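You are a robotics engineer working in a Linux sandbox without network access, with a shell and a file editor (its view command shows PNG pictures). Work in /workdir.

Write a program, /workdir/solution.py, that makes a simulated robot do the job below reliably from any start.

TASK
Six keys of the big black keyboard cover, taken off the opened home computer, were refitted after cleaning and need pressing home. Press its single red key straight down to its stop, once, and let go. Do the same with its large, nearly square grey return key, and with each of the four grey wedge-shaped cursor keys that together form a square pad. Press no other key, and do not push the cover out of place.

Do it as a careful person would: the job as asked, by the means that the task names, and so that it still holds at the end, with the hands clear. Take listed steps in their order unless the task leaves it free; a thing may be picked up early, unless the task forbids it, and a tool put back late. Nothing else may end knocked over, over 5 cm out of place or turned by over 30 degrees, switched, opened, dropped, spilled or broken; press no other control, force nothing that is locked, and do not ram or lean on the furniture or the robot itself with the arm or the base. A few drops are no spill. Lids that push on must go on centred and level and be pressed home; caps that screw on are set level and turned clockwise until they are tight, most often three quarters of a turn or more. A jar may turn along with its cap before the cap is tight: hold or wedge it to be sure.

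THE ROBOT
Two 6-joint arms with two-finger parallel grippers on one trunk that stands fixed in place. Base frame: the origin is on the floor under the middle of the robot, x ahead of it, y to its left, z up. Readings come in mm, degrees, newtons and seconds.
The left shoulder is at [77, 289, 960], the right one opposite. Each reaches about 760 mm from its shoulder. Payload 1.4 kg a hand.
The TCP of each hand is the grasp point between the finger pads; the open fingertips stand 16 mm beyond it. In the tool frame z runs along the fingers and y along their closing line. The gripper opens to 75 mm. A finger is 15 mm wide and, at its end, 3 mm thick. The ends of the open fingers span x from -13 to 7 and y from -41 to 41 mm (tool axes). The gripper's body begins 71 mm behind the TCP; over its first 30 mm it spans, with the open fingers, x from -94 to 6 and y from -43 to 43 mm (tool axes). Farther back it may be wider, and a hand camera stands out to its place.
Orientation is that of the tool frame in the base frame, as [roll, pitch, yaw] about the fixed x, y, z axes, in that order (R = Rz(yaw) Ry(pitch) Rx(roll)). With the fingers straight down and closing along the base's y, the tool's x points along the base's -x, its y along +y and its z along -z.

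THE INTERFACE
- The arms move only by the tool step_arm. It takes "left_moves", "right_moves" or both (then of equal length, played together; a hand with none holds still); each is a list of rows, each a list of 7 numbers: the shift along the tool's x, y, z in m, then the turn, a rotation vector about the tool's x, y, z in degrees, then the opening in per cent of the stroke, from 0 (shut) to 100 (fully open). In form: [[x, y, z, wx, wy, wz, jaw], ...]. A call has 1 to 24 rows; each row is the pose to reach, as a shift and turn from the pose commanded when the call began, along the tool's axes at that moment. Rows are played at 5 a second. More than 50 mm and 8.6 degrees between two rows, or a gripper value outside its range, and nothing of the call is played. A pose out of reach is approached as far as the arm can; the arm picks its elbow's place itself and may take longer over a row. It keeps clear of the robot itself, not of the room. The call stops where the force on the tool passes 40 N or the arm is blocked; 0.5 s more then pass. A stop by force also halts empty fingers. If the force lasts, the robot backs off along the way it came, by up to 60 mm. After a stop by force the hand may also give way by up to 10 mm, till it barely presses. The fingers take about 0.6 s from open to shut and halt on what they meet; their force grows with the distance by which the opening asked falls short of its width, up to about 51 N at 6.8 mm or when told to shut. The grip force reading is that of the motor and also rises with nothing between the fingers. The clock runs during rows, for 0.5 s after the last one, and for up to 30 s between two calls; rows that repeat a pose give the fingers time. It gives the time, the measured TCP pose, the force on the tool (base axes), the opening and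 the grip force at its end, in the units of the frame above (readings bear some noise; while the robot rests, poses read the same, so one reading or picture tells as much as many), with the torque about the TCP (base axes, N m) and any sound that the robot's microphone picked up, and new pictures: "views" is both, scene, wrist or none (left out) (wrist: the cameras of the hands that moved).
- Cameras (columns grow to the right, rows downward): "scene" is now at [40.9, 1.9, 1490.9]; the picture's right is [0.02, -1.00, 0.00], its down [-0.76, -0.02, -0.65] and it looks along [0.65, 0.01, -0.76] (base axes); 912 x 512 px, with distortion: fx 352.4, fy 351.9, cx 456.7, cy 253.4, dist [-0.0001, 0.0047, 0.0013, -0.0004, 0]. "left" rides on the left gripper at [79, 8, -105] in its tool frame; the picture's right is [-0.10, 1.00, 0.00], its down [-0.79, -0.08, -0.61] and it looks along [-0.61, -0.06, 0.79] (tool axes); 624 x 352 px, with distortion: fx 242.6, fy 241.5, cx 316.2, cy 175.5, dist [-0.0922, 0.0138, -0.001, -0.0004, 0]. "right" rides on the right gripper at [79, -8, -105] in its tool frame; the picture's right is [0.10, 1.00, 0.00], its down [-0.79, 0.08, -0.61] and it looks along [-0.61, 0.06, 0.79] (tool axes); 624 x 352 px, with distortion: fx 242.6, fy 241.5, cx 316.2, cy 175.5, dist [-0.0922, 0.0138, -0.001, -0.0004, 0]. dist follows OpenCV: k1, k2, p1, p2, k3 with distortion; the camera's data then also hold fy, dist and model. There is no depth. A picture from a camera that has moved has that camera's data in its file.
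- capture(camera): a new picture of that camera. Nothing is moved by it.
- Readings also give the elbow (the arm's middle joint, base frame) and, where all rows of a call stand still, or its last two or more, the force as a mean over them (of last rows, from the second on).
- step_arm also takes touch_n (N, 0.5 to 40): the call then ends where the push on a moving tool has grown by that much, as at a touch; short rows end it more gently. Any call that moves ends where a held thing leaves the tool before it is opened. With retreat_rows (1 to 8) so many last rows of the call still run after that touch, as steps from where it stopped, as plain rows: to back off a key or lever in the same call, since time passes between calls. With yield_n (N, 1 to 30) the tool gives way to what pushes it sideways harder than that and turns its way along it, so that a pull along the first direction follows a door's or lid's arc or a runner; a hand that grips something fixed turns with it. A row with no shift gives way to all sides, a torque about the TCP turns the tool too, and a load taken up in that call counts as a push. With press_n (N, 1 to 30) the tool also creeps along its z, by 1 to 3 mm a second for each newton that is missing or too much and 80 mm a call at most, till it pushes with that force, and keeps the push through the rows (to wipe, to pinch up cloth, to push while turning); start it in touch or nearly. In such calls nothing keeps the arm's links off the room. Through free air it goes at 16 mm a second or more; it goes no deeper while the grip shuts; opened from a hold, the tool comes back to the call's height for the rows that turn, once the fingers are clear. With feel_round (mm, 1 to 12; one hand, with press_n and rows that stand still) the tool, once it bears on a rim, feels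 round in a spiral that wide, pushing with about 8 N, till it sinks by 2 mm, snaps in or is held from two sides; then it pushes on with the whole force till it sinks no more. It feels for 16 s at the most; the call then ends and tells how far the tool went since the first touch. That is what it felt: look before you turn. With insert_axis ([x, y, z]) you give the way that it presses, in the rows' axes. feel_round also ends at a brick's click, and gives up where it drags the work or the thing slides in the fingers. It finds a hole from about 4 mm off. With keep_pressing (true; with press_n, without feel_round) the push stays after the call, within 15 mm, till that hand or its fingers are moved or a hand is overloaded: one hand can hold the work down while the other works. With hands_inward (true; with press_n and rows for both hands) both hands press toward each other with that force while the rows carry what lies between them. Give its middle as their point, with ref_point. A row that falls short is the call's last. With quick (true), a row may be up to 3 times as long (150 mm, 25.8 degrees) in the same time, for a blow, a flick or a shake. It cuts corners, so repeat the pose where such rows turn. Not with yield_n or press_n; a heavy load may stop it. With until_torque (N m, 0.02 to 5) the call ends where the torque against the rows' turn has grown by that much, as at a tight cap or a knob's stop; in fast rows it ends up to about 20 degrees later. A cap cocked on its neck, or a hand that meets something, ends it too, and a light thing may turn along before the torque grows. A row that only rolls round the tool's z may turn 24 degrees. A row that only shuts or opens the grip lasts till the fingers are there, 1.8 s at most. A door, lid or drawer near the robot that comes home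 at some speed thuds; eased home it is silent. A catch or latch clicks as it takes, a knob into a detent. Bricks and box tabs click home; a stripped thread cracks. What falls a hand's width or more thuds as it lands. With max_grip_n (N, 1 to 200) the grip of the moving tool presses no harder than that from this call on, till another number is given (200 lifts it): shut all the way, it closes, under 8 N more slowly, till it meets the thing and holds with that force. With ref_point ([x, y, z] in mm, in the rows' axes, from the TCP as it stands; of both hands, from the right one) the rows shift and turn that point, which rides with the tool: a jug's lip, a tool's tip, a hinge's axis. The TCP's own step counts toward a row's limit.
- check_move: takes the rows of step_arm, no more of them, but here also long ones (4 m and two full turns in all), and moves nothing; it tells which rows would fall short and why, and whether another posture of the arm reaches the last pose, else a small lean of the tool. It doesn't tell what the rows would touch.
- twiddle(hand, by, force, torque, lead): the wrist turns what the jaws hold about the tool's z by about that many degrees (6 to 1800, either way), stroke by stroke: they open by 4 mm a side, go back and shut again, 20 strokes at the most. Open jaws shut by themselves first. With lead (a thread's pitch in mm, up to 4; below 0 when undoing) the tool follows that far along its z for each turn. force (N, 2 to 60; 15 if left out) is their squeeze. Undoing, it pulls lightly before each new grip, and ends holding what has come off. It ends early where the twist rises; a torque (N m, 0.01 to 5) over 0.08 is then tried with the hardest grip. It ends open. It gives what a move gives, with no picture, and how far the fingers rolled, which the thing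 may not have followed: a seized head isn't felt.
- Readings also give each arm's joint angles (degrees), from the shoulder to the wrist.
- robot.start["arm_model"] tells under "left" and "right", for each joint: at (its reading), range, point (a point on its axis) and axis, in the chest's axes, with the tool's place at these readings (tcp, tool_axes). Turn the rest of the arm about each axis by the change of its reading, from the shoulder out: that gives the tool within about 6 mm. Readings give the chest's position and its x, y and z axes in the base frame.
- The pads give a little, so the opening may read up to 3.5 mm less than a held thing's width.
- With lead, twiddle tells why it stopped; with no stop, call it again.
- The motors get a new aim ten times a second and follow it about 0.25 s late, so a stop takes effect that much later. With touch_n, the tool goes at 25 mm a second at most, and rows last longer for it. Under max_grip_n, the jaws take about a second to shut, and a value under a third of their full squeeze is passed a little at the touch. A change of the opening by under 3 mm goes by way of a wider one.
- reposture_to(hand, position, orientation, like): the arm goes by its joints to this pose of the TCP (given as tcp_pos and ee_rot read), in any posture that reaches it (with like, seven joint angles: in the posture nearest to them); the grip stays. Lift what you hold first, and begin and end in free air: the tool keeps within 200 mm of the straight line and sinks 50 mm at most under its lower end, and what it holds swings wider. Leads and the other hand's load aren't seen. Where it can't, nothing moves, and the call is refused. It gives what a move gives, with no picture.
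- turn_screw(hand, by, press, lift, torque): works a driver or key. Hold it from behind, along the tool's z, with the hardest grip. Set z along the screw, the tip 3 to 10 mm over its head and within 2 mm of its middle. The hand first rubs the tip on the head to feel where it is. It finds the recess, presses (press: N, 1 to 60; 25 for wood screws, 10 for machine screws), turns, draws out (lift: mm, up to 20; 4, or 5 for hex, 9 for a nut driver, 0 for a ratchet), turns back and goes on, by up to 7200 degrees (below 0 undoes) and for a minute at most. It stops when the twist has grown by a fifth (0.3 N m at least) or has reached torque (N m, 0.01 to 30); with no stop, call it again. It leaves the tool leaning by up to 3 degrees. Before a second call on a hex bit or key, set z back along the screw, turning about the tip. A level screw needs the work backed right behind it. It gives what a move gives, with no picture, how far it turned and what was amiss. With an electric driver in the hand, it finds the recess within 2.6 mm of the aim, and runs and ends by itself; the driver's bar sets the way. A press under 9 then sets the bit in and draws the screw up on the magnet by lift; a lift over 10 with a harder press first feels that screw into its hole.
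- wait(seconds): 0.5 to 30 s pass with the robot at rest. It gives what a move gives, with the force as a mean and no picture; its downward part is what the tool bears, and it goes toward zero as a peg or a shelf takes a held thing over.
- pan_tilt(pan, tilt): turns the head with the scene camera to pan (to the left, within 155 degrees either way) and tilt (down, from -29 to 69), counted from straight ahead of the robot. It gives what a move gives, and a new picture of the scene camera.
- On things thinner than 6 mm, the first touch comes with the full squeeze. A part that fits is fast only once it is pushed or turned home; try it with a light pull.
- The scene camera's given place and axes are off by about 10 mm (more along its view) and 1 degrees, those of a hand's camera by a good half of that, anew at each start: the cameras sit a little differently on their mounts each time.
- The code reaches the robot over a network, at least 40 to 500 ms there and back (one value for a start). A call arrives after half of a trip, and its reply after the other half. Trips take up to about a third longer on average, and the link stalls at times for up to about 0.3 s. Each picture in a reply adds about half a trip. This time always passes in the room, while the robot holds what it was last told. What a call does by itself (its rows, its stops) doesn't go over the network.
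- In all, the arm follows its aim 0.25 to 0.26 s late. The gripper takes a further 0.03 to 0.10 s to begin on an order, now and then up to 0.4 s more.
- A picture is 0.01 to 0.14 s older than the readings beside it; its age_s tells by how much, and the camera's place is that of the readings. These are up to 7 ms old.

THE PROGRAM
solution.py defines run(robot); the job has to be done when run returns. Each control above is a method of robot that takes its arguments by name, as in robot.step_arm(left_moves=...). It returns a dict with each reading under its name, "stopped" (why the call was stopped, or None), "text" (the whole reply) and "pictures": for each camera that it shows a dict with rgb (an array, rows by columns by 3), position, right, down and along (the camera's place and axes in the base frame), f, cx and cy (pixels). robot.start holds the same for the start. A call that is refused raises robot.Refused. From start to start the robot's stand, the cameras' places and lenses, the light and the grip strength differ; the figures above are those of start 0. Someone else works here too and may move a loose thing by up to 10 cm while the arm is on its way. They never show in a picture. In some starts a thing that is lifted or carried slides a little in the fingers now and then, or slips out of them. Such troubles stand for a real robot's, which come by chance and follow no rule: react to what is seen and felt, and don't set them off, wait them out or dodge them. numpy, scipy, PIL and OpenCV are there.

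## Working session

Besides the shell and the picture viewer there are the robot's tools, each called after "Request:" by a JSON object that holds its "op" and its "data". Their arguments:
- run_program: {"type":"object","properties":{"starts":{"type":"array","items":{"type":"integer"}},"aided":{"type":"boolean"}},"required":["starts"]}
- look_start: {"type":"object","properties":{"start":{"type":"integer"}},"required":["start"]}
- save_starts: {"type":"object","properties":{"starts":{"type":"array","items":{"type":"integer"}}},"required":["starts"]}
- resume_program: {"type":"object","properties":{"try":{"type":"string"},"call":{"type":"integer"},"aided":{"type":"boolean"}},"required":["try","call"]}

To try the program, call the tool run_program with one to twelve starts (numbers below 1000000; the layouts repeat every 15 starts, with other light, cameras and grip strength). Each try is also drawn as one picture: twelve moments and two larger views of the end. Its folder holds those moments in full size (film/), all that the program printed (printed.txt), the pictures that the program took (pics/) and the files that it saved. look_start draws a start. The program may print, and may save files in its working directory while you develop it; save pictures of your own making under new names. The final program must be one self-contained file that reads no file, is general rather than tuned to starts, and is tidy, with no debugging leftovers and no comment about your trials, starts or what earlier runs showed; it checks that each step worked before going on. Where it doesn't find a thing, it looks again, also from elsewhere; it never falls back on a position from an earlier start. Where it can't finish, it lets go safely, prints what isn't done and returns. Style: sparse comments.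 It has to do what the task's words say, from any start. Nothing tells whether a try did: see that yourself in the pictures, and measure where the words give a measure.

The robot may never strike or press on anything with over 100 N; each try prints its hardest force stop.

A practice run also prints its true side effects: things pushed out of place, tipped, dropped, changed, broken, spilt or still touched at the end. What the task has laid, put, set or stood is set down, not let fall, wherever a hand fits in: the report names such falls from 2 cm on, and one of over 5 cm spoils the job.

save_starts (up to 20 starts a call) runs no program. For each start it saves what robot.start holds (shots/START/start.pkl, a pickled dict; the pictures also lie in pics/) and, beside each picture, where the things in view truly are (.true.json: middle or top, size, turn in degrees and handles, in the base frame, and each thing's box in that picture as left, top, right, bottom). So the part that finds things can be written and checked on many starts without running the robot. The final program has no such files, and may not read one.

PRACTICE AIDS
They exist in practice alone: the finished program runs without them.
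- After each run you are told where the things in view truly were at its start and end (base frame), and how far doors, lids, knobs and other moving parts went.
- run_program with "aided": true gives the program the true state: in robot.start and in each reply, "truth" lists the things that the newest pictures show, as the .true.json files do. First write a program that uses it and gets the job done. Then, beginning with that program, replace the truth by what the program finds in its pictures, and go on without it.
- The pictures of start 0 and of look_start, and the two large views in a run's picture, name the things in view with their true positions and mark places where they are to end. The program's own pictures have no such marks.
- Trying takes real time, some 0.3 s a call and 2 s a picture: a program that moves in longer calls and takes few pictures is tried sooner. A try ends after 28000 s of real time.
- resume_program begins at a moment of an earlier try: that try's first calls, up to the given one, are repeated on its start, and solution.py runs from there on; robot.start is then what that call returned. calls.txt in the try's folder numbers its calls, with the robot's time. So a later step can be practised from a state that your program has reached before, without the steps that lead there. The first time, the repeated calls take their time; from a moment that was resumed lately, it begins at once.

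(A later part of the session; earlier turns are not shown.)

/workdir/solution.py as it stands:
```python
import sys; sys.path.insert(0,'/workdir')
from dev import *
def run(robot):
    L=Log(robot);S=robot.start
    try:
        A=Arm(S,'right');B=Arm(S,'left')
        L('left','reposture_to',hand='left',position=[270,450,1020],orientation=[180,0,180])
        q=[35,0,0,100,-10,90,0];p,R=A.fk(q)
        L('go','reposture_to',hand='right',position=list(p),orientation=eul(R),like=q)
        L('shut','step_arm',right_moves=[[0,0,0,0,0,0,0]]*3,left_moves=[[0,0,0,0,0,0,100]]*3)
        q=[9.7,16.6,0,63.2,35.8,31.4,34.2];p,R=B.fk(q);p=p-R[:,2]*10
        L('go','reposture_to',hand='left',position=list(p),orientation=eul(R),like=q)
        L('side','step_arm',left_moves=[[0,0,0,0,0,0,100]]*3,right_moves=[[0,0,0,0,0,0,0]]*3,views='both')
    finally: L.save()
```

View /workdir/v/big9.png

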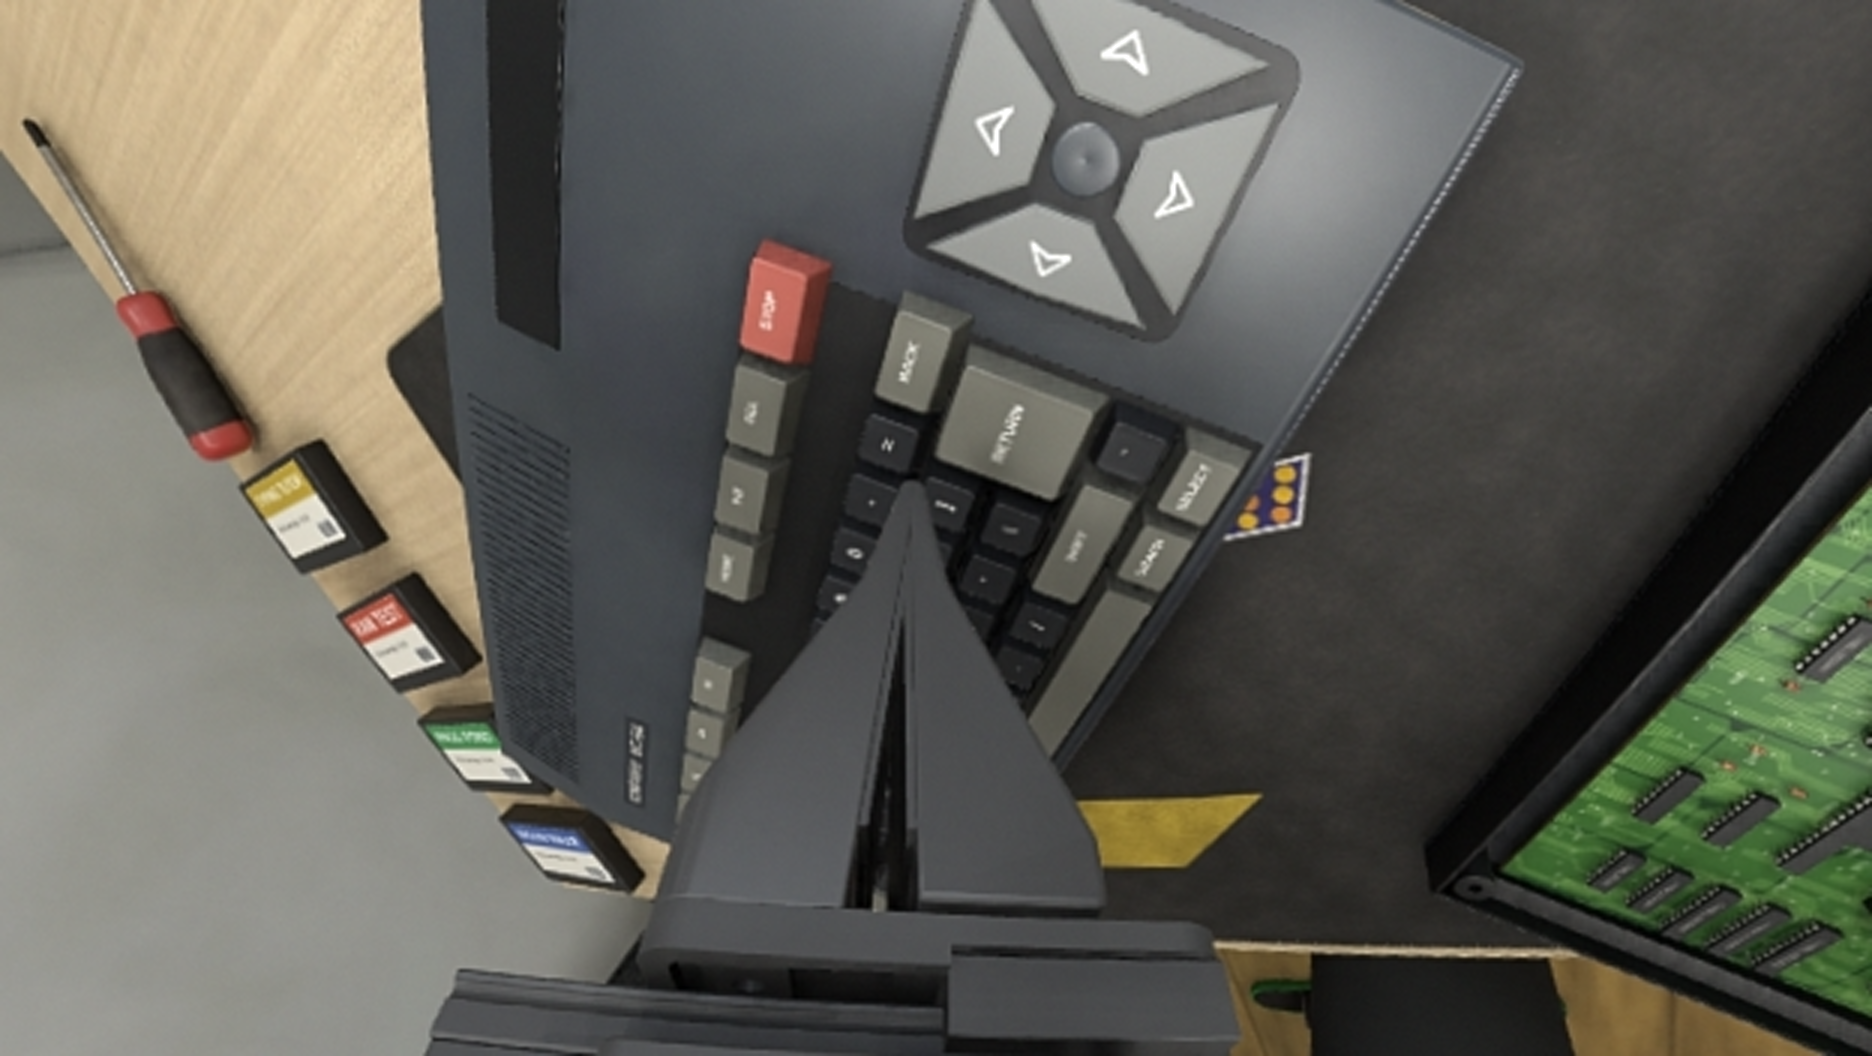

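```bash
cd /workdir; cat t3.py; echo; echo -----; cat t4.py; echo ----; cat t5.py; echo ----; cat t6.py; ls runs/004_start1/pics | head -50; cat runs/004_start1/solution.py
```

```text
import pickle,numpy as np,cv2
from scipy.spatial.transform import Rotation as Rot
np.set_printoptions(precision=2,suppress=True,linewidth=200)
O,R,K=pickle.load(open('kb.pkl','rb'));O=O+[-50,100,0]
L=pickle.load(open('runs/004_start1/log.pkl','rb'))
pics=[list(r['pictures'].values())[0] for t,k,r in L if t=='view' and r['pictures']]
out=[]
for i in (3,7,8,9,10,13):
    p=pics[i]
    im=cv2.resize(p['rgb'],None,fx=3,fy=3,interpolation=cv2.INTER_CUBIC)
    cv2.imwrite(f'v/big{i}.png',im[...,::-1])

-----
import pickle,numpy as np,cv2
from scipy.spatial.transform import Rotation as Rot
from scipy.optimize import least_squares
np.set_printoptions(precision=2,suppress=True,linewidth=200)
O,R,K=pickle.load(open('kb.pkl','rb'));O=O+[-50,100,0]
L=pickle.load(open('runs/004_start1/log.pkl','rb'))
pics=[list(r['pictures'].values())[0] for t,k,r in L if t=='view' and r['pictures']]
man={7:{'second stop':(1080,168),'del':(958,172),'ins':(835,178),'back':(1072,316),'return':(1035,417),'select':(1045,553),'one':(210,382),'five':(470,358),'zero':(832,333),'letter z':(305,552),'letter m':(657,530),'esc':(117,389),'caps':(353,596),'function two':(125,246),'letter g':(481,487),'close-bracket':(940,397)},
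9:{'second stop':(768,310),'del':(750,412),'ins':(737,496),'back':(910,362),'return':(1008,433),'select':(1195,486),'graph':(1148,556),'shift':(1075,550),'equals':(887,445),'zero':(854,552),'slash':(1037,627),'backslash':(1008,530)}}
for i,m in man.items():
    p=pics[i];Km=np.array([[p['f'],0,p['cx']],[0,p['fy'],p['cy']],[0,0,1]])
    X=np.array([[*K[k][:2],0] for k in m]);x=(np.array(list(m.values()),float)+.5)/3-.5
    ok,r,t=cv2.solvePnP(X,x,Km,p['dist'],flags=cv2.SOLVEPNP_SQPNP);r,t=cv2.solvePnPRefineLM(X,x,Km,p['dist'],r,t)
    print(np.abs(cv2.projectPoints(X,r,t,Km,p['dist'])[0][:,0]-x).max())
    Rc=cv2.Rodrigues(r)[0];C=-Rc.T@t[:,0]
    print(C,(p['position']-O)@R, Rot.from_matrix(Rc@R.T@np.array([p['right'],p['down'],p['along']]).T).as_rotvec(degrees=True))
    u0,u1,s=(-350,70,4.5) if i==7 else (-150,70,8)
    u,v=np.meshgrid(np.arange(u0,u1,1/s),np.arange(80,-80,-1/s))
    q=cv2.projectPoints(np.stack([u,v,0*u],-1).reshape(-1,3),r,t,Km,p['dist'])[0].reshape(*u.shape,2).astype('f4')
    im=cv2.remap(p['rgb'],q[...,0],q[...,1],cv2.INTER_CUBIC)
    for a in range(u0,u1,10):
        cv2.putText(im,str(a),(int((a-u0)*s),12),0,.35,(255,255,0),1)
        for b in range(-80,81,10): cv2.circle(im,(int((a-u0)*s),int((80-b)*s)),1,(0,255,255),-1)
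    for b in range(-80,81,10):cv2.putText(im,str(b),(0,int((80-b)*s)),0,.4,(255,255,0),1)
    cv2.imwrite(f'v/rect{i}.png',im[...,::-1])
----
import pickle,time
from vis import *
np.set_printoptions(precision=2,suppress=True,linewidth=200)
O,RB,K=pickle.load(open('kb.pkl','rb'));O=O+[-50,100,0]+RB[:,2]*6
L=pickle.load(open('runs/004_start1/log.pkl','rb'))
pics=[list(r['pictures'].values())[0] for t,k,r in L if t=='view' and r['pictures']]
M=model(PAR);out=[];res=[]
for i,p in enumerate(pics):
    V=View(p);maskfinger(V,(311,158) if i<8 else (305,160))
    R0=V.R.T@RB;t0=V.R.T@(O-V.pos);best=None;t1=time.time()
    cands=[]
    for a in np.radians([-4,-2,0,2,4]):
      for b in np.radians([-4,-2,0,2,4]):
        Q=rv([a,b,0]);cands.append(align(M,V,Q@R0,Q@(t0+R0[:,2]*12),[4,4,4,3,3]))
    R,t,sc=max(cands,key=lambda c:c[2])
    R,t,sc=align(M,V,R,t,[3,2,2,2,1.5,1.5,1,1,1,1])
    print(i,sc,-R.T@t+R0.T@t0,Rot.from_matrix(R@R0.T).as_rotvec(degrees=True),time.time()-t1,sum(c[2]>max(c[2] for c in cands)-.05 for c in cands))
    res.append((V,R,t));im=V.rgb.copy();e=cv2.Canny(render(M,V,R,t).astype('u1'),40,80);im[e>0]=(0,255,0);out.append(im)
pickle.dump(res,open('views.pkl','wb'))
cv2.imwrite('v/b.png',np.vstack([np.hstack(out[r*3:r*3+3]) for r in range(5)])[...,::-1])
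----
import pickle,time,sys
from vis import *
np.set_printoptions(precision=2,suppress=True,linewidth=200)
res=pickle.load(open('views.pkl','rb'));P=dict(PAR)
names=[k for k in P if k not in('s_grey','du','dv','red_v')]
for it in range(5):
    M=model(P);step=[10 if k[:2]=='s_' else .5 for k in names]
    Ms=[(model({**P,k:P[k]+h/2}),model({**P,k:P[k]-h/2})) for k,h in zip(names,step)]
    A=np.eye(len(names))*20.;b=np.zeros(len(names));sc=[]
    for i,(V,R,t) in enumerate(res):
        R,t,c=align(M,V,R,t,[2,1.5,1,1,1]);res[i]=(V,R,t);sc.append(c)
        if i in(0,1,12):continue
        s=1;X,B,m=plane(V,R,t);m&=B[...,0]>-200;mf=m.astype('f4');f=lambda M:flatten(render(M,V,R,t),mf,np.hypot(s,.6))
        T=f(M);I=flatten(V.grey,mf,s);gy,gx=np.gradient((T+I)/2)
        Jp=jac(V,X[m],gx[m],gy[m],X[m].mean(0));Jm=np.array([(f(a)-f(b_))[m] for a,b_ in Ms]).T.astype('f8')
        r=(I-T)[m].astype('f8');w=np.sqrt(1/(1+r**2/.5))
        Jp*=w[:,None];Jm*=w[:,None];r*=w
        Jm-=Jp@np.linalg.lstsq(Jp,Jm,rcond=None)[0]
        A+=Jm.T@Jm;b+=Jm.T@r
    d=np.linalg.solve(A,b)*step
    for k,x in zip(names,d):P[k]=round(float(P[k]+x),2)
    print(np.array(sc));print(P);sys.stdout.flush()
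pickle.dump(res,open('views.pkl','wb'));pickle.dump(P,open('par.pkl','wb'))
000_left.json
000_left.png
000_right.json
000_right.png
000_scene.json
000_scene.png
003_scene.json
003_scene.png
005_left.json
005_left.png
009_left.json
009_left.png
013_left.json
013_left.png
016_left.json
016_left.png
020_left.json
020_left.png
024_left.json
024_left.png
028_left.json
028_left.png
031_left.json
031_left.png
036_right.json
036_right.png
040_right.json
040_right.png
044_right.json
044_right.png
048_right.json
048_right.png
051_right.json
051_right.png
055_right.json
055_right.png
059_right.json
059_right.png
import sys; sys.path.insert(0,'/workdir')
from dev import *
def run(robot):
    L=Log(robot);S=robot.start
    T={t['name']:np.array(t['centre']) for t in S['truth']}
    U=np.array([.7071,-.7071,0]);U-=N*(U@N);V=np.cross(-N,U)
    O=T['computer return key']
    try:
        L('left','reposture_to',hand='left',position=[270,450,1020],orientation=[180,0,180])
        L('right','reposture_to',hand='right',position=[270,-450,1020],orientation=[180,0,180])
        L('scene','pan_tilt',pan=8,tilt=54)
        for hand,views in (('left',[(-220,10,0,60),(-150,10,0,60),(-100,20,60,50),(-30,10,70,50),(20,10,70,45),(70,20,70,45),(30,50,-100,45),(-30,20,-100,45)]),
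                           ('right',[(40,20,-105,45),(0,20,-105,35),(-40,30,-105,35),(-110,20,-105,50),(-180,20,-105,50),(40,20,70,40),(20,40,-60,50)])):
            A=Arm(S,hand);L.hand=hand
            for u,v,j7,h in views:
                q,p,R=plan(A,O+U*u+V*v-N*(h+15),j7)
                q2,p2,R2=plan(A,O+U*u+V*v-N*(h+85),j7)
                L('up','reposture_to',hand=hand,position=list(p2),orientation=eul(R2),like=q2)
                L('view','step_arm',**{hand+'_moves':rows(p2,R2,p,R,6,2)},views='wrist')
                L('up','step_arm',**{hand+'_moves':rows(p,R,p2,R2,4)})
            if hand=='left': L('left','reposture_to',hand='left',position=[270,450,1020],orientation=[180,0,180])
        L('view','step_arm',right_moves=rows(p2,R2,p,R,6,2))
        for i in range(12): L('wait','wait',seconds=.5)
        for ax in (N,U,V):
          for s in (1,-1):
            for i in range(8):
                d=R.T@ax*.002*s
                L(f'step {ax*s*2}','step_arm',right_moves=[[*d,0,0,0,0]]*2)
            for i in range(3): L('wait','wait',seconds=1)
    finally: L.save()
```

```bash
cd /workdir; cat runs/005_start1/solution.py; cat > t10.py <<'E'
import pickle
from vis import *
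out=[]
for run in('005_start1','005_start2'):
    L=pickle.load(open(f'runs/{run}/log.pkl','rb'))
    for t,k,r in L[1:]:
        for c,p in (r.get('pictures') or {}).items():
            print(run,t,c,r[c+'_joint angles'],r[c+'_gripper_width'])
            out.append(p['rgb'])
while len(out)%4: out.append(out[0]*0)
im=np.vstack([np.hstack(out[r*4:r*4+4]) for r in range(len(out)//4)])
cv2.imwrite('v/a.png',cv2.resize(im,None,fx=.75,fy=.75,interpolation=cv2.INTER_AREA)[...,::-1])
E
python t10.py
```

```text
import sys; sys.path.insert(0,'/workdir')
from dev import *
def run(robot):
    L=Log(robot);S=robot.start
    try:
        for hand,s in(('left',1),('right',-1)):
            A=Arm(S,hand);L.hand=hand
            for j1,j5 in((-10,10),(15,-10)):
                q=[j1,0,0,100,j5,90,0];p,R=A.fk(q);print(p,R)
                L('go','reposture_to',hand=hand,position=list(p),orientation=eul(R),like=q)
                L('open','step_arm',**{hand+'_moves':[[0,0,0,0,0,0,100]]*3},views='wrist')
                L('shut','step_arm',**{hand+'_moves':[[0,0,0,0,0,0,0]]*3},views='wrist')
        L('scene','pan_tilt',pan=0,tilt=52)
        L('go','reposture_to',hand='right',position=[400,-40,1020],orientation=[180,0,180])
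        L.hand='left'
        R=rv([np.radians(-40),0,0])@Rot.from_euler('xyz',[180,0,-90],degrees=True).as_matrix()
        L('go','reposture_to',hand='left',position=[370,30,1010],orientation=eul(R))
        L('side','step_arm',left_moves=[[0,0,0,0,0,0,100]]*3,views='both')
    finally: L.save()
005_start1 open left [-10.2, 0.4, 0.0, 99.8, 9.4, 89.9, 0.3] 75.1
005_start1 shut left [-10.2, 0.4, 0.0, 99.8, 9.9, 89.7, 0.2] 0.0
005_start1 open left [15.0, 0.3, 0.0, 99.9, -9.5, 90.2, 0.2] 74.8
005_start1 shut left [15.0, 0.3, 0.0, 99.9, -9.6, 90.2, 0.2] 0.1
005_start1 open right [-10.0, 0.4, 0.0, 99.7, 9.5, 89.9, 0.1] 74.9
005_start1 shut right [-10.0, 0.4, 0.0, 99.7, 9.5, 90.0, 0.1] 0.0
005_start1 open right [15.1, 0.4, 0.0, 99.7, -9.5, 90.1, 0.3] 74.9
005_start1 shut right [15.0, 0.4, 0.0, 99.7, -9.5, 90.0, 0.3] 0.0Traceback (most recent call last):
  File "/workdir/t10.py", line 8, in <module>
    print(run,t,c,r[c+'_joint angles'],r[c+'_gripper_width'])
                  ~^^^^^^^^^^^^^^^^^^^
KeyError: 'scene_joint angles'
```

View /workdir/v/a.png

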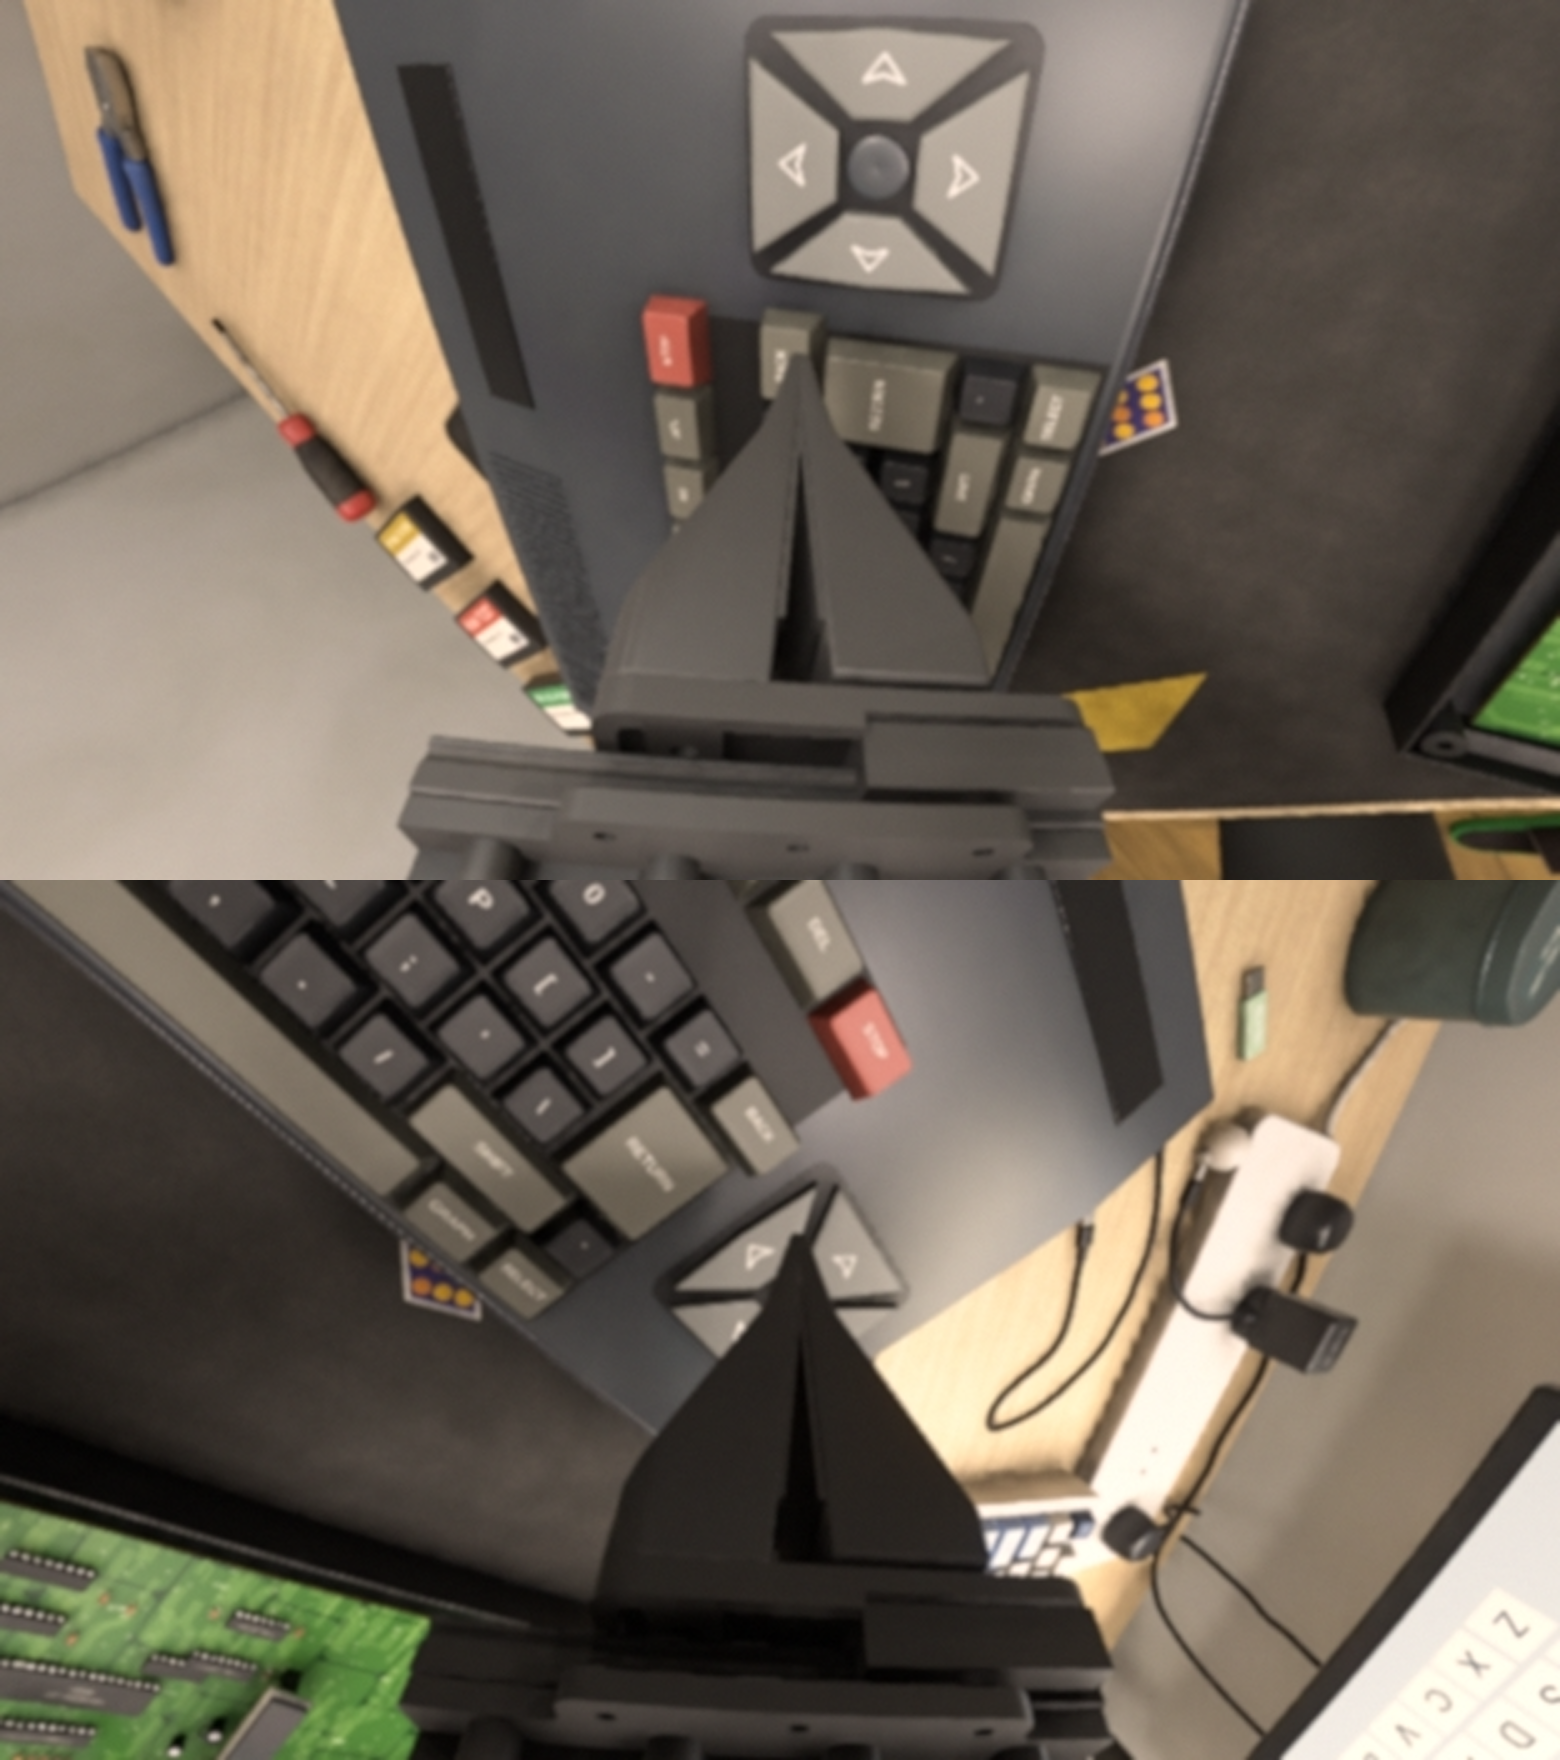

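```bash
cd /workdir; sed -i "s/print(run,t,c,r\[c+'_joint angles'\],r\[c+'_gripper_width'\])/if c=='scene' or t=='side': continue/" t10.py; python t10.py
```

```text
(no output)
```

View /workdir/v/a.png

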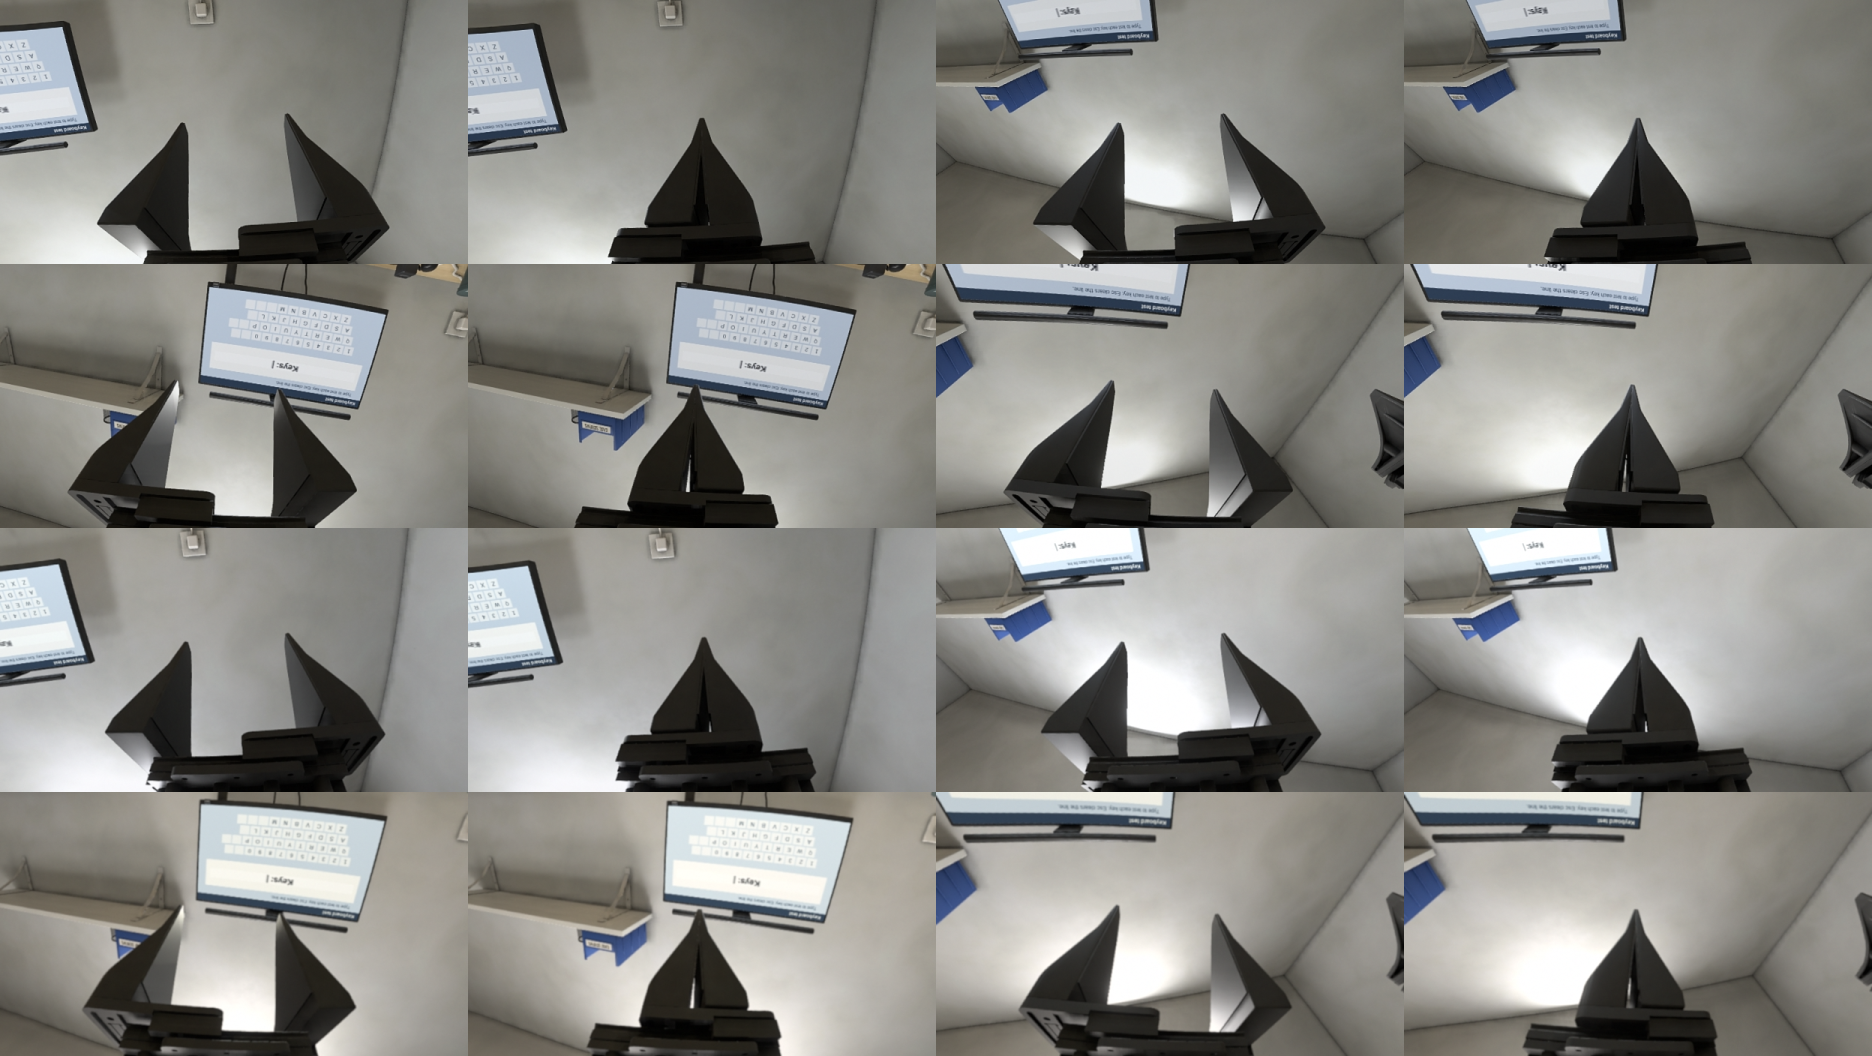

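```bash
cd /workdir; cat > see.py <<'E'
import cv2
import numpy as np
from scipy.spatial.transform import Rotation

# The cover's frame, in mm: u along the key rows, v to the back, w out of the keys.
# Its origin is over the middle of the cursor pad, level with the tops of the main keys.
SLOPE = np.radians(11.1)
TRAVEL = 4.0
CASE = -8.8
PAD_TOP = -4.35
PAD = np.array([0.1, -0.7, 0.0])
RED = np.array([-53.8, 56.5, 0.0])


def turn(vector):
    return Rotation.from_rotvec(vector).as_matrix()


def unit(vector):
    return vector / np.linalg.norm(vector)


def blur(image, sigma):
    return cv2.GaussianBlur(image, (0, 0), sigma)


def rectangle(u, v, wide, deep, w):
    corners = np.array([[-1, -1, 0], [1, -1, 0], [1, 1, 0], [-1, 1, 0]])
    return corners * [wide / 2, deep / 2, 0] + [u, v, w]


def block_key(u, v, wide, deep=13.6, shades=(110, 70), label=(10, 2.6, 140)):
    """A key as a list of (polygon, grey level), in drawing order."""
    top = rectangle(u, v, wide, deep, 0)
    foot = rectangle(u, v, wide + 3.5, deep + 3.5, -8.3)
    faces = [(np.array([top[i - 1], top[i], foot[i], foot[i - 1]]), shades[1]) for i in range(4)]
    faces.append((top, shades[0]))
    if label:
        faces.append((rectangle(u, v + 1, label[0], label[1], 0), label[2]))
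    return faces


def wedge_key(quarter):
    near, far, narrow, broad = (11.3, 28.6, 6.6, 26.4) if quarter % 2 else (9.8, 30.8, 8.0, 22.8)
    spin = turn([0, 0, -quarter * np.pi / 2])

    def place(points, w=PAD_TOP):
        return np.c_[points, np.full(len(points), w)] @ spin.T + PAD

    outline = [[-narrow, near], [narrow, near], [broad, far], [-broad, far]]
    top, foot = place(outline), place(outline, CASE)
    faces = [(np.array([top[i - 1], top[i], foot[i], foot[i - 1]]), 0) for i in range(4)]
    return faces + [(top, 148), (place([[-5, 18], [5, 18], [0, 25]]), 240),
                    (place([[-2, 20], [2, 20], [0, 23]]), 148)]


def cover_model():
    plate = [(rectangle(u, 5, 50, 146, CASE), 81) for u in range(-330, 21, 50)]
    plate += [(rectangle(-69.6 - 49.5 * i, 0.2, 49.5, 132.8, CASE), 63) for i in range(6)]
    corner = np.array([[28.9, 33.6], [31.9, 30.6]])
    well = np.vstack([corner, corner[::-1] * [1, -1], -corner, corner[::-1] * [-1, 1]])
    plate.append((np.c_[well, np.full(8, CASE)] + PAD, 42))
    ring = np.arange(12) * np.pi / 6
    plate.append((np.c_[7 * np.cos(ring), 7 * np.sin(ring), np.full(12, PAD_TOP - 2)] + PAD, 102))

    keys = {"red": block_key(*RED[:2], 23.3, shades=(114, 70)),
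            "return": block_key(-62.8, -8, 27.2, 32.6, label=(16, 2.6, 140))}
    for quarter, name in enumerate(("up", "right", "down", "left")):
        keys["cursor " + name] = wedge_key(quarter)
    grey = [(-53.8, 20.6, 23.4), (-87.3, -36.6, 37.6), (-58.7, -55.8, 18.4), (-82.5, -55.8, 18.4),
            (-258.8, -55.8, 18.5), (-282.7, -55.8, 18.5), (-316, 20.6, 32.5), (-325.4, 1.5, 28),
            (-325.4, -17.6, 28), (-320.7, -36.6, 37.5)]
    grey += [(RED[0] - 28.6 * i, RED[1], 23.3) for i in (1, 2, 3)]
    grey += [(-320.2 + 30.5 * i, RED[1], 25) for i in range(5)]
    dark = [(-56.3, -36.6)]
    for u, v, count in ((-287.7, 20.6, 12), (-299.3, 1.5, 12), (-299.3, -17.6, 12), (-289.7, -36.6, 10)):
        dark += [(u + 19.07 * i, v) for i in range(count)]
    others = [block_key(*key) for key in grey] + [block_key(-171, -55.8, 147, label=None)]
    others += [block_key(u, v, 13.9, shades=(79, 56), label=(3, 4, 104)) for u, v in dark]
    keys.update(enumerate(others))
    return plate, keys


PLATE, KEYS = cover_model()


class View:
    """An undistorted picture with its camera's data."""

    def __init__(self, picture, hidden=None):
        self.lens = np.array([[picture["f"], 0, picture["cx"]],
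                              [0, picture.get("fy", picture["f"]), picture["cy"]], [0, 0, 1]])
        rgb = np.ascontiguousarray(picture["rgb"], np.uint8)
        maps = cv2.initUndistortRectifyMap(self.lens, np.array(picture.get("dist", [0] * 5), float), None,
                                           self.lens, rgb.shape[1::-1], cv2.CV_32FC1)
        self.rgb = cv2.remap(rgb, *maps, cv2.INTER_CUBIC, borderMode=cv2.BORDER_REPLICATE)
        self.grey = cv2.cvtColor(self.rgb, cv2.COLOR_RGB2GRAY).astype(np.float32)
        axes = np.array([picture["right"], picture["down"], picture["along"]]).T
        self.axes = Rotation.from_matrix(axes).as_matrix()
        self.position = np.array(picture["position"], float)
        self.free = np.ones(self.grey.shape, bool) if hidden is None else ~hidden
        rows, columns = np.indices(self.grey.shape)
        self.rays = self.ray(np.dstack([columns, rows]))

    def ray(self, pixels):
        flat = (pixels - self.lens[:2, 2]) / np.diag(self.lens)[:2]
        return np.concatenate([flat, np.ones_like(flat[..., :1])], -1)

    def pixel(self, points):
        seen = points @ self.lens.T
        return seen[..., :2] / np.maximum(seen[..., 2:], 1)


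class Pose:
    """A rigid transform."""

    def __init__(self, axes, origin):
        self.axes, self.origin = axes, np.asarray(origin, float)

    def __call__(self, points):
        return points @ self.axes.T + self.origin

    def __matmul__(self, other):
        return Pose(self.axes @ other.axes, self(other.origin))

    def inverse(self):
        return Pose(self.axes.T, -self.axes.T @ self.origin)


def render(project, shape, eye, sunk=None):
    """Draws the cover as seen from eye; sunk maps keys to how far they are down."""
    fine = 3
    image = np.zeros((shape[0] * fine, shape[1] * fine), np.uint8)
    faces = list(PLATE)
    for name in sorted(KEYS, key=lambda name: -np.linalg.norm(KEYS[name][4][0].mean(0) - eye)):
        depth = (sunk or {}).get(name)
        faces += KEYS[name] if depth is None else [
            (np.maximum(points - [0, 0, depth], [-np.inf, -np.inf, min(CASE, points[:, 2].max() - depth)]), shade)
            for points, shade in KEYS[name]]
    pixels = np.round(((project(np.vstack([points for points, _ in faces])) + 0.5) * fine - 0.5) * 16)
    at = 0
    for points, shade in faces:
        polygon = pixels[at:at + len(points)]
        at += len(points)
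        if np.abs(polygon).max() < 1e5:
            cv2.fillConvexPoly(image, polygon.astype(np.int32), float(shade), cv2.LINE_8, 4)
    return cv2.resize(image, shape[::-1], interpolation=cv2.INTER_AREA).astype(np.float32)


def pattern(image, mask, sigma):
    """The picture's detail at one scale, free of brightness and contrast."""
    mask = mask.astype(np.float32)

    def mean(values, size):
        return blur(values * mask, size) / (blur(mask, size) + 1e-4)

    detail = mean(image, sigma)
    detail -= mean(detail, 3 * sigma + 2)
    return detail / np.sqrt(mean(detail ** 2, 3 * sigma + 4) + 25)


def key_field(view, pose):
    """Where each pixel meets the plane of the keys, and which pixels show them."""
    facing = view.rays @ pose.axes[:, 2]
    points = view.rays * ((pose.origin @ pose.axes[:, 2] - 3) / np.minimum(facing, -1e-3))[..., None]
    u, v, _ = np.moveaxis(pose.inverse()(points), -1, 0)
    return points, (facing < -0.25) & (u > -342) & (u < 38) & (abs(v - 2) < 66) & view.free


def crop(mask):
    left, top, wide, high = cv2.boundingRect(mask.astype(np.uint8))
    return np.s_[top:top + high, left:left + wide], np.array([left, top])


def align(view, pose, sigmas, sunk=None):
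    """Refines the cover's pose in the camera's frame; also gives the match, up to 1."""
    for sigma in sigmas:
        points, mask = key_field(view, pose)
        if mask.sum() < 1500:
            return pose, 0.0
        box, corner = crop(mask)
        mask = mask[box]
        points = points[box][mask]
        drawn = render(lambda x: view.pixel(pose(x)) - corner, mask.shape, pose.inverse().origin, sunk)
        drawn, seen = pattern(drawn, mask, np.hypot(sigma, 0.6)), pattern(view.grey[box], mask, sigma)
        down, right = np.gradient((drawn + seen) / 2)
        slope = np.c_[right[mask], down[mask]] * np.diag(view.lens)[:2]
        slope = np.c_[slope, -(slope * points[:, :2]).sum(1) / points[:, 2]] / points[:, 2:]
        centre = points.mean(0)
        jacobian = np.c_[np.cross(points - centre, slope), slope]
        weighted = jacobian / (1 + blur((drawn - seen) ** 2 * mask, 2 * sigma)[mask, None] / 0.3)
        step = np.linalg.solve(weighted.T @ jacobian + 1e-6 * np.eye(6), weighted.T @ (drawn - seen)[mask])
        spin = turn(step[:3])
        pose = Pose(spin, centre - spin @ centre + step[3:]) @ pose
    return pose, float(np.corrcoef(drawn[mask], seen[mask])[0, 1])


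def red_spots(view):
    red, green, blue = np.moveaxis(blur(view.rgb.astype(np.float32), 0.8), -1, 0)
    mask = (red > 1.35 * green + 8) & (red > 1.3 * blue + 8) & (green < 1.5 * blue + 10) & view.free
    _, _, stats, centres = cv2.connectedComponentsWithStats(mask.astype(np.uint8))
    return [(centre, area) for centre, area in zip(centres[1:], stats[1:, cv2.CC_STAT_AREA]) if area >= 8]


def search(view, headings, heights):
    """Tries every red spot as the red key; gives the best pose in the camera's frame, and its match."""
    cell, shape, slack = 2.5, (54, 152), 4
    to_cover = np.array([[cell, 0, -341], [0, cell, -64], [0, 0, 1]])
    plan = render(lambda x: (x[:, :2] - to_cover[:2, 2]) / cell, shape, np.array([0, 0, 1e4]))
    plan = pattern(plan, np.ones(shape), 1.2)
    plan = plan[slack:-slack, slack:-slack]
    guesses = []
    for centre, area in red_spots(view):
        ray = view.ray(centre)
        for height in heights:
            depth = (height - view.position[2]) / min((view.axes @ ray)[2], -1e-3)
            if not (depth > 50 and 60 < area * (depth / view.lens[0, 0]) ** 2 < 1500):
                continue
            grey = blur(view.grey, max(0.3, view.lens[0, 0] / depth))
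            for heading in headings:
                axes = view.axes.T @ turn([0, 0, heading]) @ turn([SLOPE, 0, 0])
                origin = ray * depth - axes @ (RED - [0, 0, 2])
                warp = view.lens @ np.c_[axes[:, :2], origin] @ to_cover
                flat, mask = (cv2.warpPerspective(image, warp, shape[::-1], flags=cv2.WARP_INVERSE_MAP | 1)
                              for image in (grey, view.free.astype(np.float32)))
                mask = mask > 0.99
                if mask.mean() > 0.15:
                    scores = cv2.matchTemplate(pattern(flat, mask, 1) * mask, plan, cv2.TM_CCORR)
                    _, score, _, at = cv2.minMaxLoc(scores)
                    shift = axes[:, :2] @ (np.array(at) - slack) * cell
                    guesses.append((score / np.sqrt(mask.sum()), depth, Pose(axes, origin + shift)))
    best = None, 0.0
    for _, depth, pose in sorted(guesses, key=lambda guess: -guess[0])[:4]:
        coarse = np.clip(2.5 * view.lens[0, 0] / depth, 1.5, 4)
        best = max(best, align(view, pose, np.geomspace(coarse, 1, 12)), key=lambda fit: fit[1])
    return best


def finger_ends(view, count):
    """The pointed ends of the dark fingers against a light background, from left to right."""
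    zoom = 4
    left, top = int(view.lens[0, 2]) - 115, int(view.lens[1, 2]) - 65
    window = cv2.resize(view.grey[top:top + 110, left:left + 230], None, fx=zoom, fy=zoom, interpolation=cv2.INTER_CUBIC)
    light, dark = np.median(window[:20 * zoom]), np.percentile(window, 2)
    if light < 1.8 * dark + 10:
        return None
    _, labels, stats, _ = cv2.connectedComponentsWithStats((window < (light + dark) / 2).astype(np.uint8))
    ends = []
    for label in np.unique(labels[-1]):
        if label and stats[label, cv2.CC_STAT_HEIGHT] > 15 * zoom:
            rows, columns = np.nonzero(labels == label)
            first = rows.min()
            if first == 0 or np.ptp(columns[rows < first + 8 * zoom]) > 14 * zoom:
                return None
            ends.append((np.array([columns[rows < first + 3 * zoom].mean(), first - 0.5]) + 0.5) / zoom - 0.5 + [left, top])
    return sorted(ends, key=lambda end: end[0]) if len(ends) == count else None
E
cat > t11.py <<'E'
import pickle,time
from see import *
np.set_printoptions(precision=2,suppress=True,linewidth=200)
for run in('005_start1','005_start2'):
    L=pickle.load(open(f'runs/{run}/log.pkl','rb'))
    for t,k,r in L[1:]:
        for c,p in (r.get('pictures') or {}).items():
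            if c=='scene' or t=='side': continue
            V=View(p);e=finger_ends(V,2 if t=='open' else 1)
            if e is None: print(run,t,c,None);continue
            if t=='open':
                a,b=V.ray(np.array(e));print(run,c,np.array(e).ravel(),np.mean(e,0),'depth',(r[c+'_gripper_width']+2)/np.linalg.norm(a-b))
            else: print(run,c,e)
O,RB,K=pickle.load(open('kb.pkl','rb'))
for run,off in(('004_start1',[-50,100,0]),('005_start1',[-50,100,0]),('005_start2',[-50,50,0]),('002_start0',[0,0,0])):
    L=pickle.load(open(f'runs/{run}/log.pkl','rb'))
    for t,k,r in L[1:]:
        for c,p in (r.get('pictures') or {}).items():
            if t in('open','shut','side'):continue
            V=View(p)
            if c!='scene':
                m=np.zeros(V.grey.shape,'u1');cv2.fillPoly(m,[np.int32(np.array([[-7,-5],[7,-5],[35,35],[95,110],[150,135],[150,300],[-170,300],[-170,135],[-100,120],[-40,35]])+((308,159) if '004' in run else (320,142)))],1);V.free=m==0
            t0=time.time()
            if c=='scene': P,s=search(V,np.radians(np.arange(0,360,6)),np.arange(720,900,40))
            else: P,s=search(V,np.radians(np.arange(-65,-24,5)),np.arange(770,850,10))
            if P is None: print(run,t,c,None);continue
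            B=Pose(V.axes,V.position)@P
            print(run,t,c,len(red_spots(V)),round(s,2),B.origin-(O+off+RB[:,2]*6),Rotation.from_matrix(B.axes@RB.T).as_rotvec(degrees=True),round(time.time()-t0,1))
E
python t11.py
```

```text
005_start1 left [242.16 162.75 383.31 150.5 ] [312.73 156.62] depth 132.01319924848138
005_start1 left [array([311.41, 156.75])]
005_start1 left [242.68 163.25 383.27 150.5 ] [312.98 156.88] depth 131.98343105770866
005_start1 left [array([311.92, 156.75])]
005_start1 open right None
005_start1 shut right None
005_start1 right [232.81 154.5  372.78 166.5 ] [302.8 160.5] depth 132.7867648074341
005_start1 right [array([304.24, 160.5 ])]
005_start2 left [246.8  150.75 383.8  139.  ] [315.3  144.88] depth 136.19630508943195
005_start2 left [array([314.19, 145.  ])]
005_start2 left [247.2  151.25 383.9  139.25] [315.55 145.25] depth 135.588351242747
005_start2 left [array([314.49, 145.25])]
005_start2 open right None
005_start2 shut right None
005_start2 right [240.24 150.5  374.75 162.25] [307.49 156.38] depth 137.26573286656674
005_start2 right [array([309.05, 156.5 ])]
004_start1 scene scene 8 0.9 [-10.71  16.04   4.87] [ 1.09 -0.36  0.18] 9.1
004_start1 view left 5 0.15 [ -76.79 -311.83  -21.31] [-0.3  -3.13  6.21] 2.9
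004_start1 view left 5 0.23 [ -82.04 -240.26   11.78] [ 4.19 -0.33 19.2 ] 2.9
004_start1 view left 3 0.91 [-5.78 -5.97  7.01] [-2.17  2.   -1.58] 4.7
004_start1 view left 4 0.9 [-4.48 -3.28  6.  ] [-1.88  1.88 -1.84] 4.2
004_start1 view left 4 0.9 [-3.5  -0.8   5.86] [-1.5   1.61 -2.15] 4.0
004_start1 view left 4 0.89 [-2.56  1.43  5.86] [-1.04  1.37 -2.43] 3.4
004_start1 view left 2 0.93 [-4.66  2.84  2.8 ] [-0.74  2.02 -1.74] 3.3
004_start1 view left 3 0.91 [-5.56 -0.38  1.75] [-1.35  2.59 -1.41] 4.3
004_start1 view right 4 0.89 [-1.79  7.49 15.54] [ 1.21 -1.11 -3.92] 2.9
004_start1 view right 4 0.91 [-3.88  5.69 15.17] [ 1.18 -0.96 -3.99] 3.2
004_start1 view right 4 0.91 [-7.12  4.47 15.28] [ 1.35 -1.03 -4.1 ] 3.9
004_start1 view right 1 0.13 [-29.16 370.81  12.37] [-0.71  2.87  6.03] 2.1
004_start1 view right 1 0.14 [-46.41 337.63  38.41] [-3.55  3.82  1.62] 2.1
004_start1 view right 3 0.89 [-2.   -1.47  8.89] [ 1.74 -0.68 -3.66] 2.6
004_start1 view right 2 0.89 [-2.14  6.57 15.56] [ 1.97 -0.28 -3.67] 3.4
005_start1 scene scene 7 0.91 [-8.99 17.7   6.01] [ 1.08 -0.5   0.21] 6.6
005_start2 scene scene 10 0.9 [-6.19 -9.44 10.68] [-0.18 -0.56  0.02] 8.7Traceback (most recent call last):
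  File "/workdir/t11.py", line 17, in <module>
    for t,k,r in L[1:]:
        ^^^^^
ValueError: not enough values to unpack (expected 3, got 2)
```

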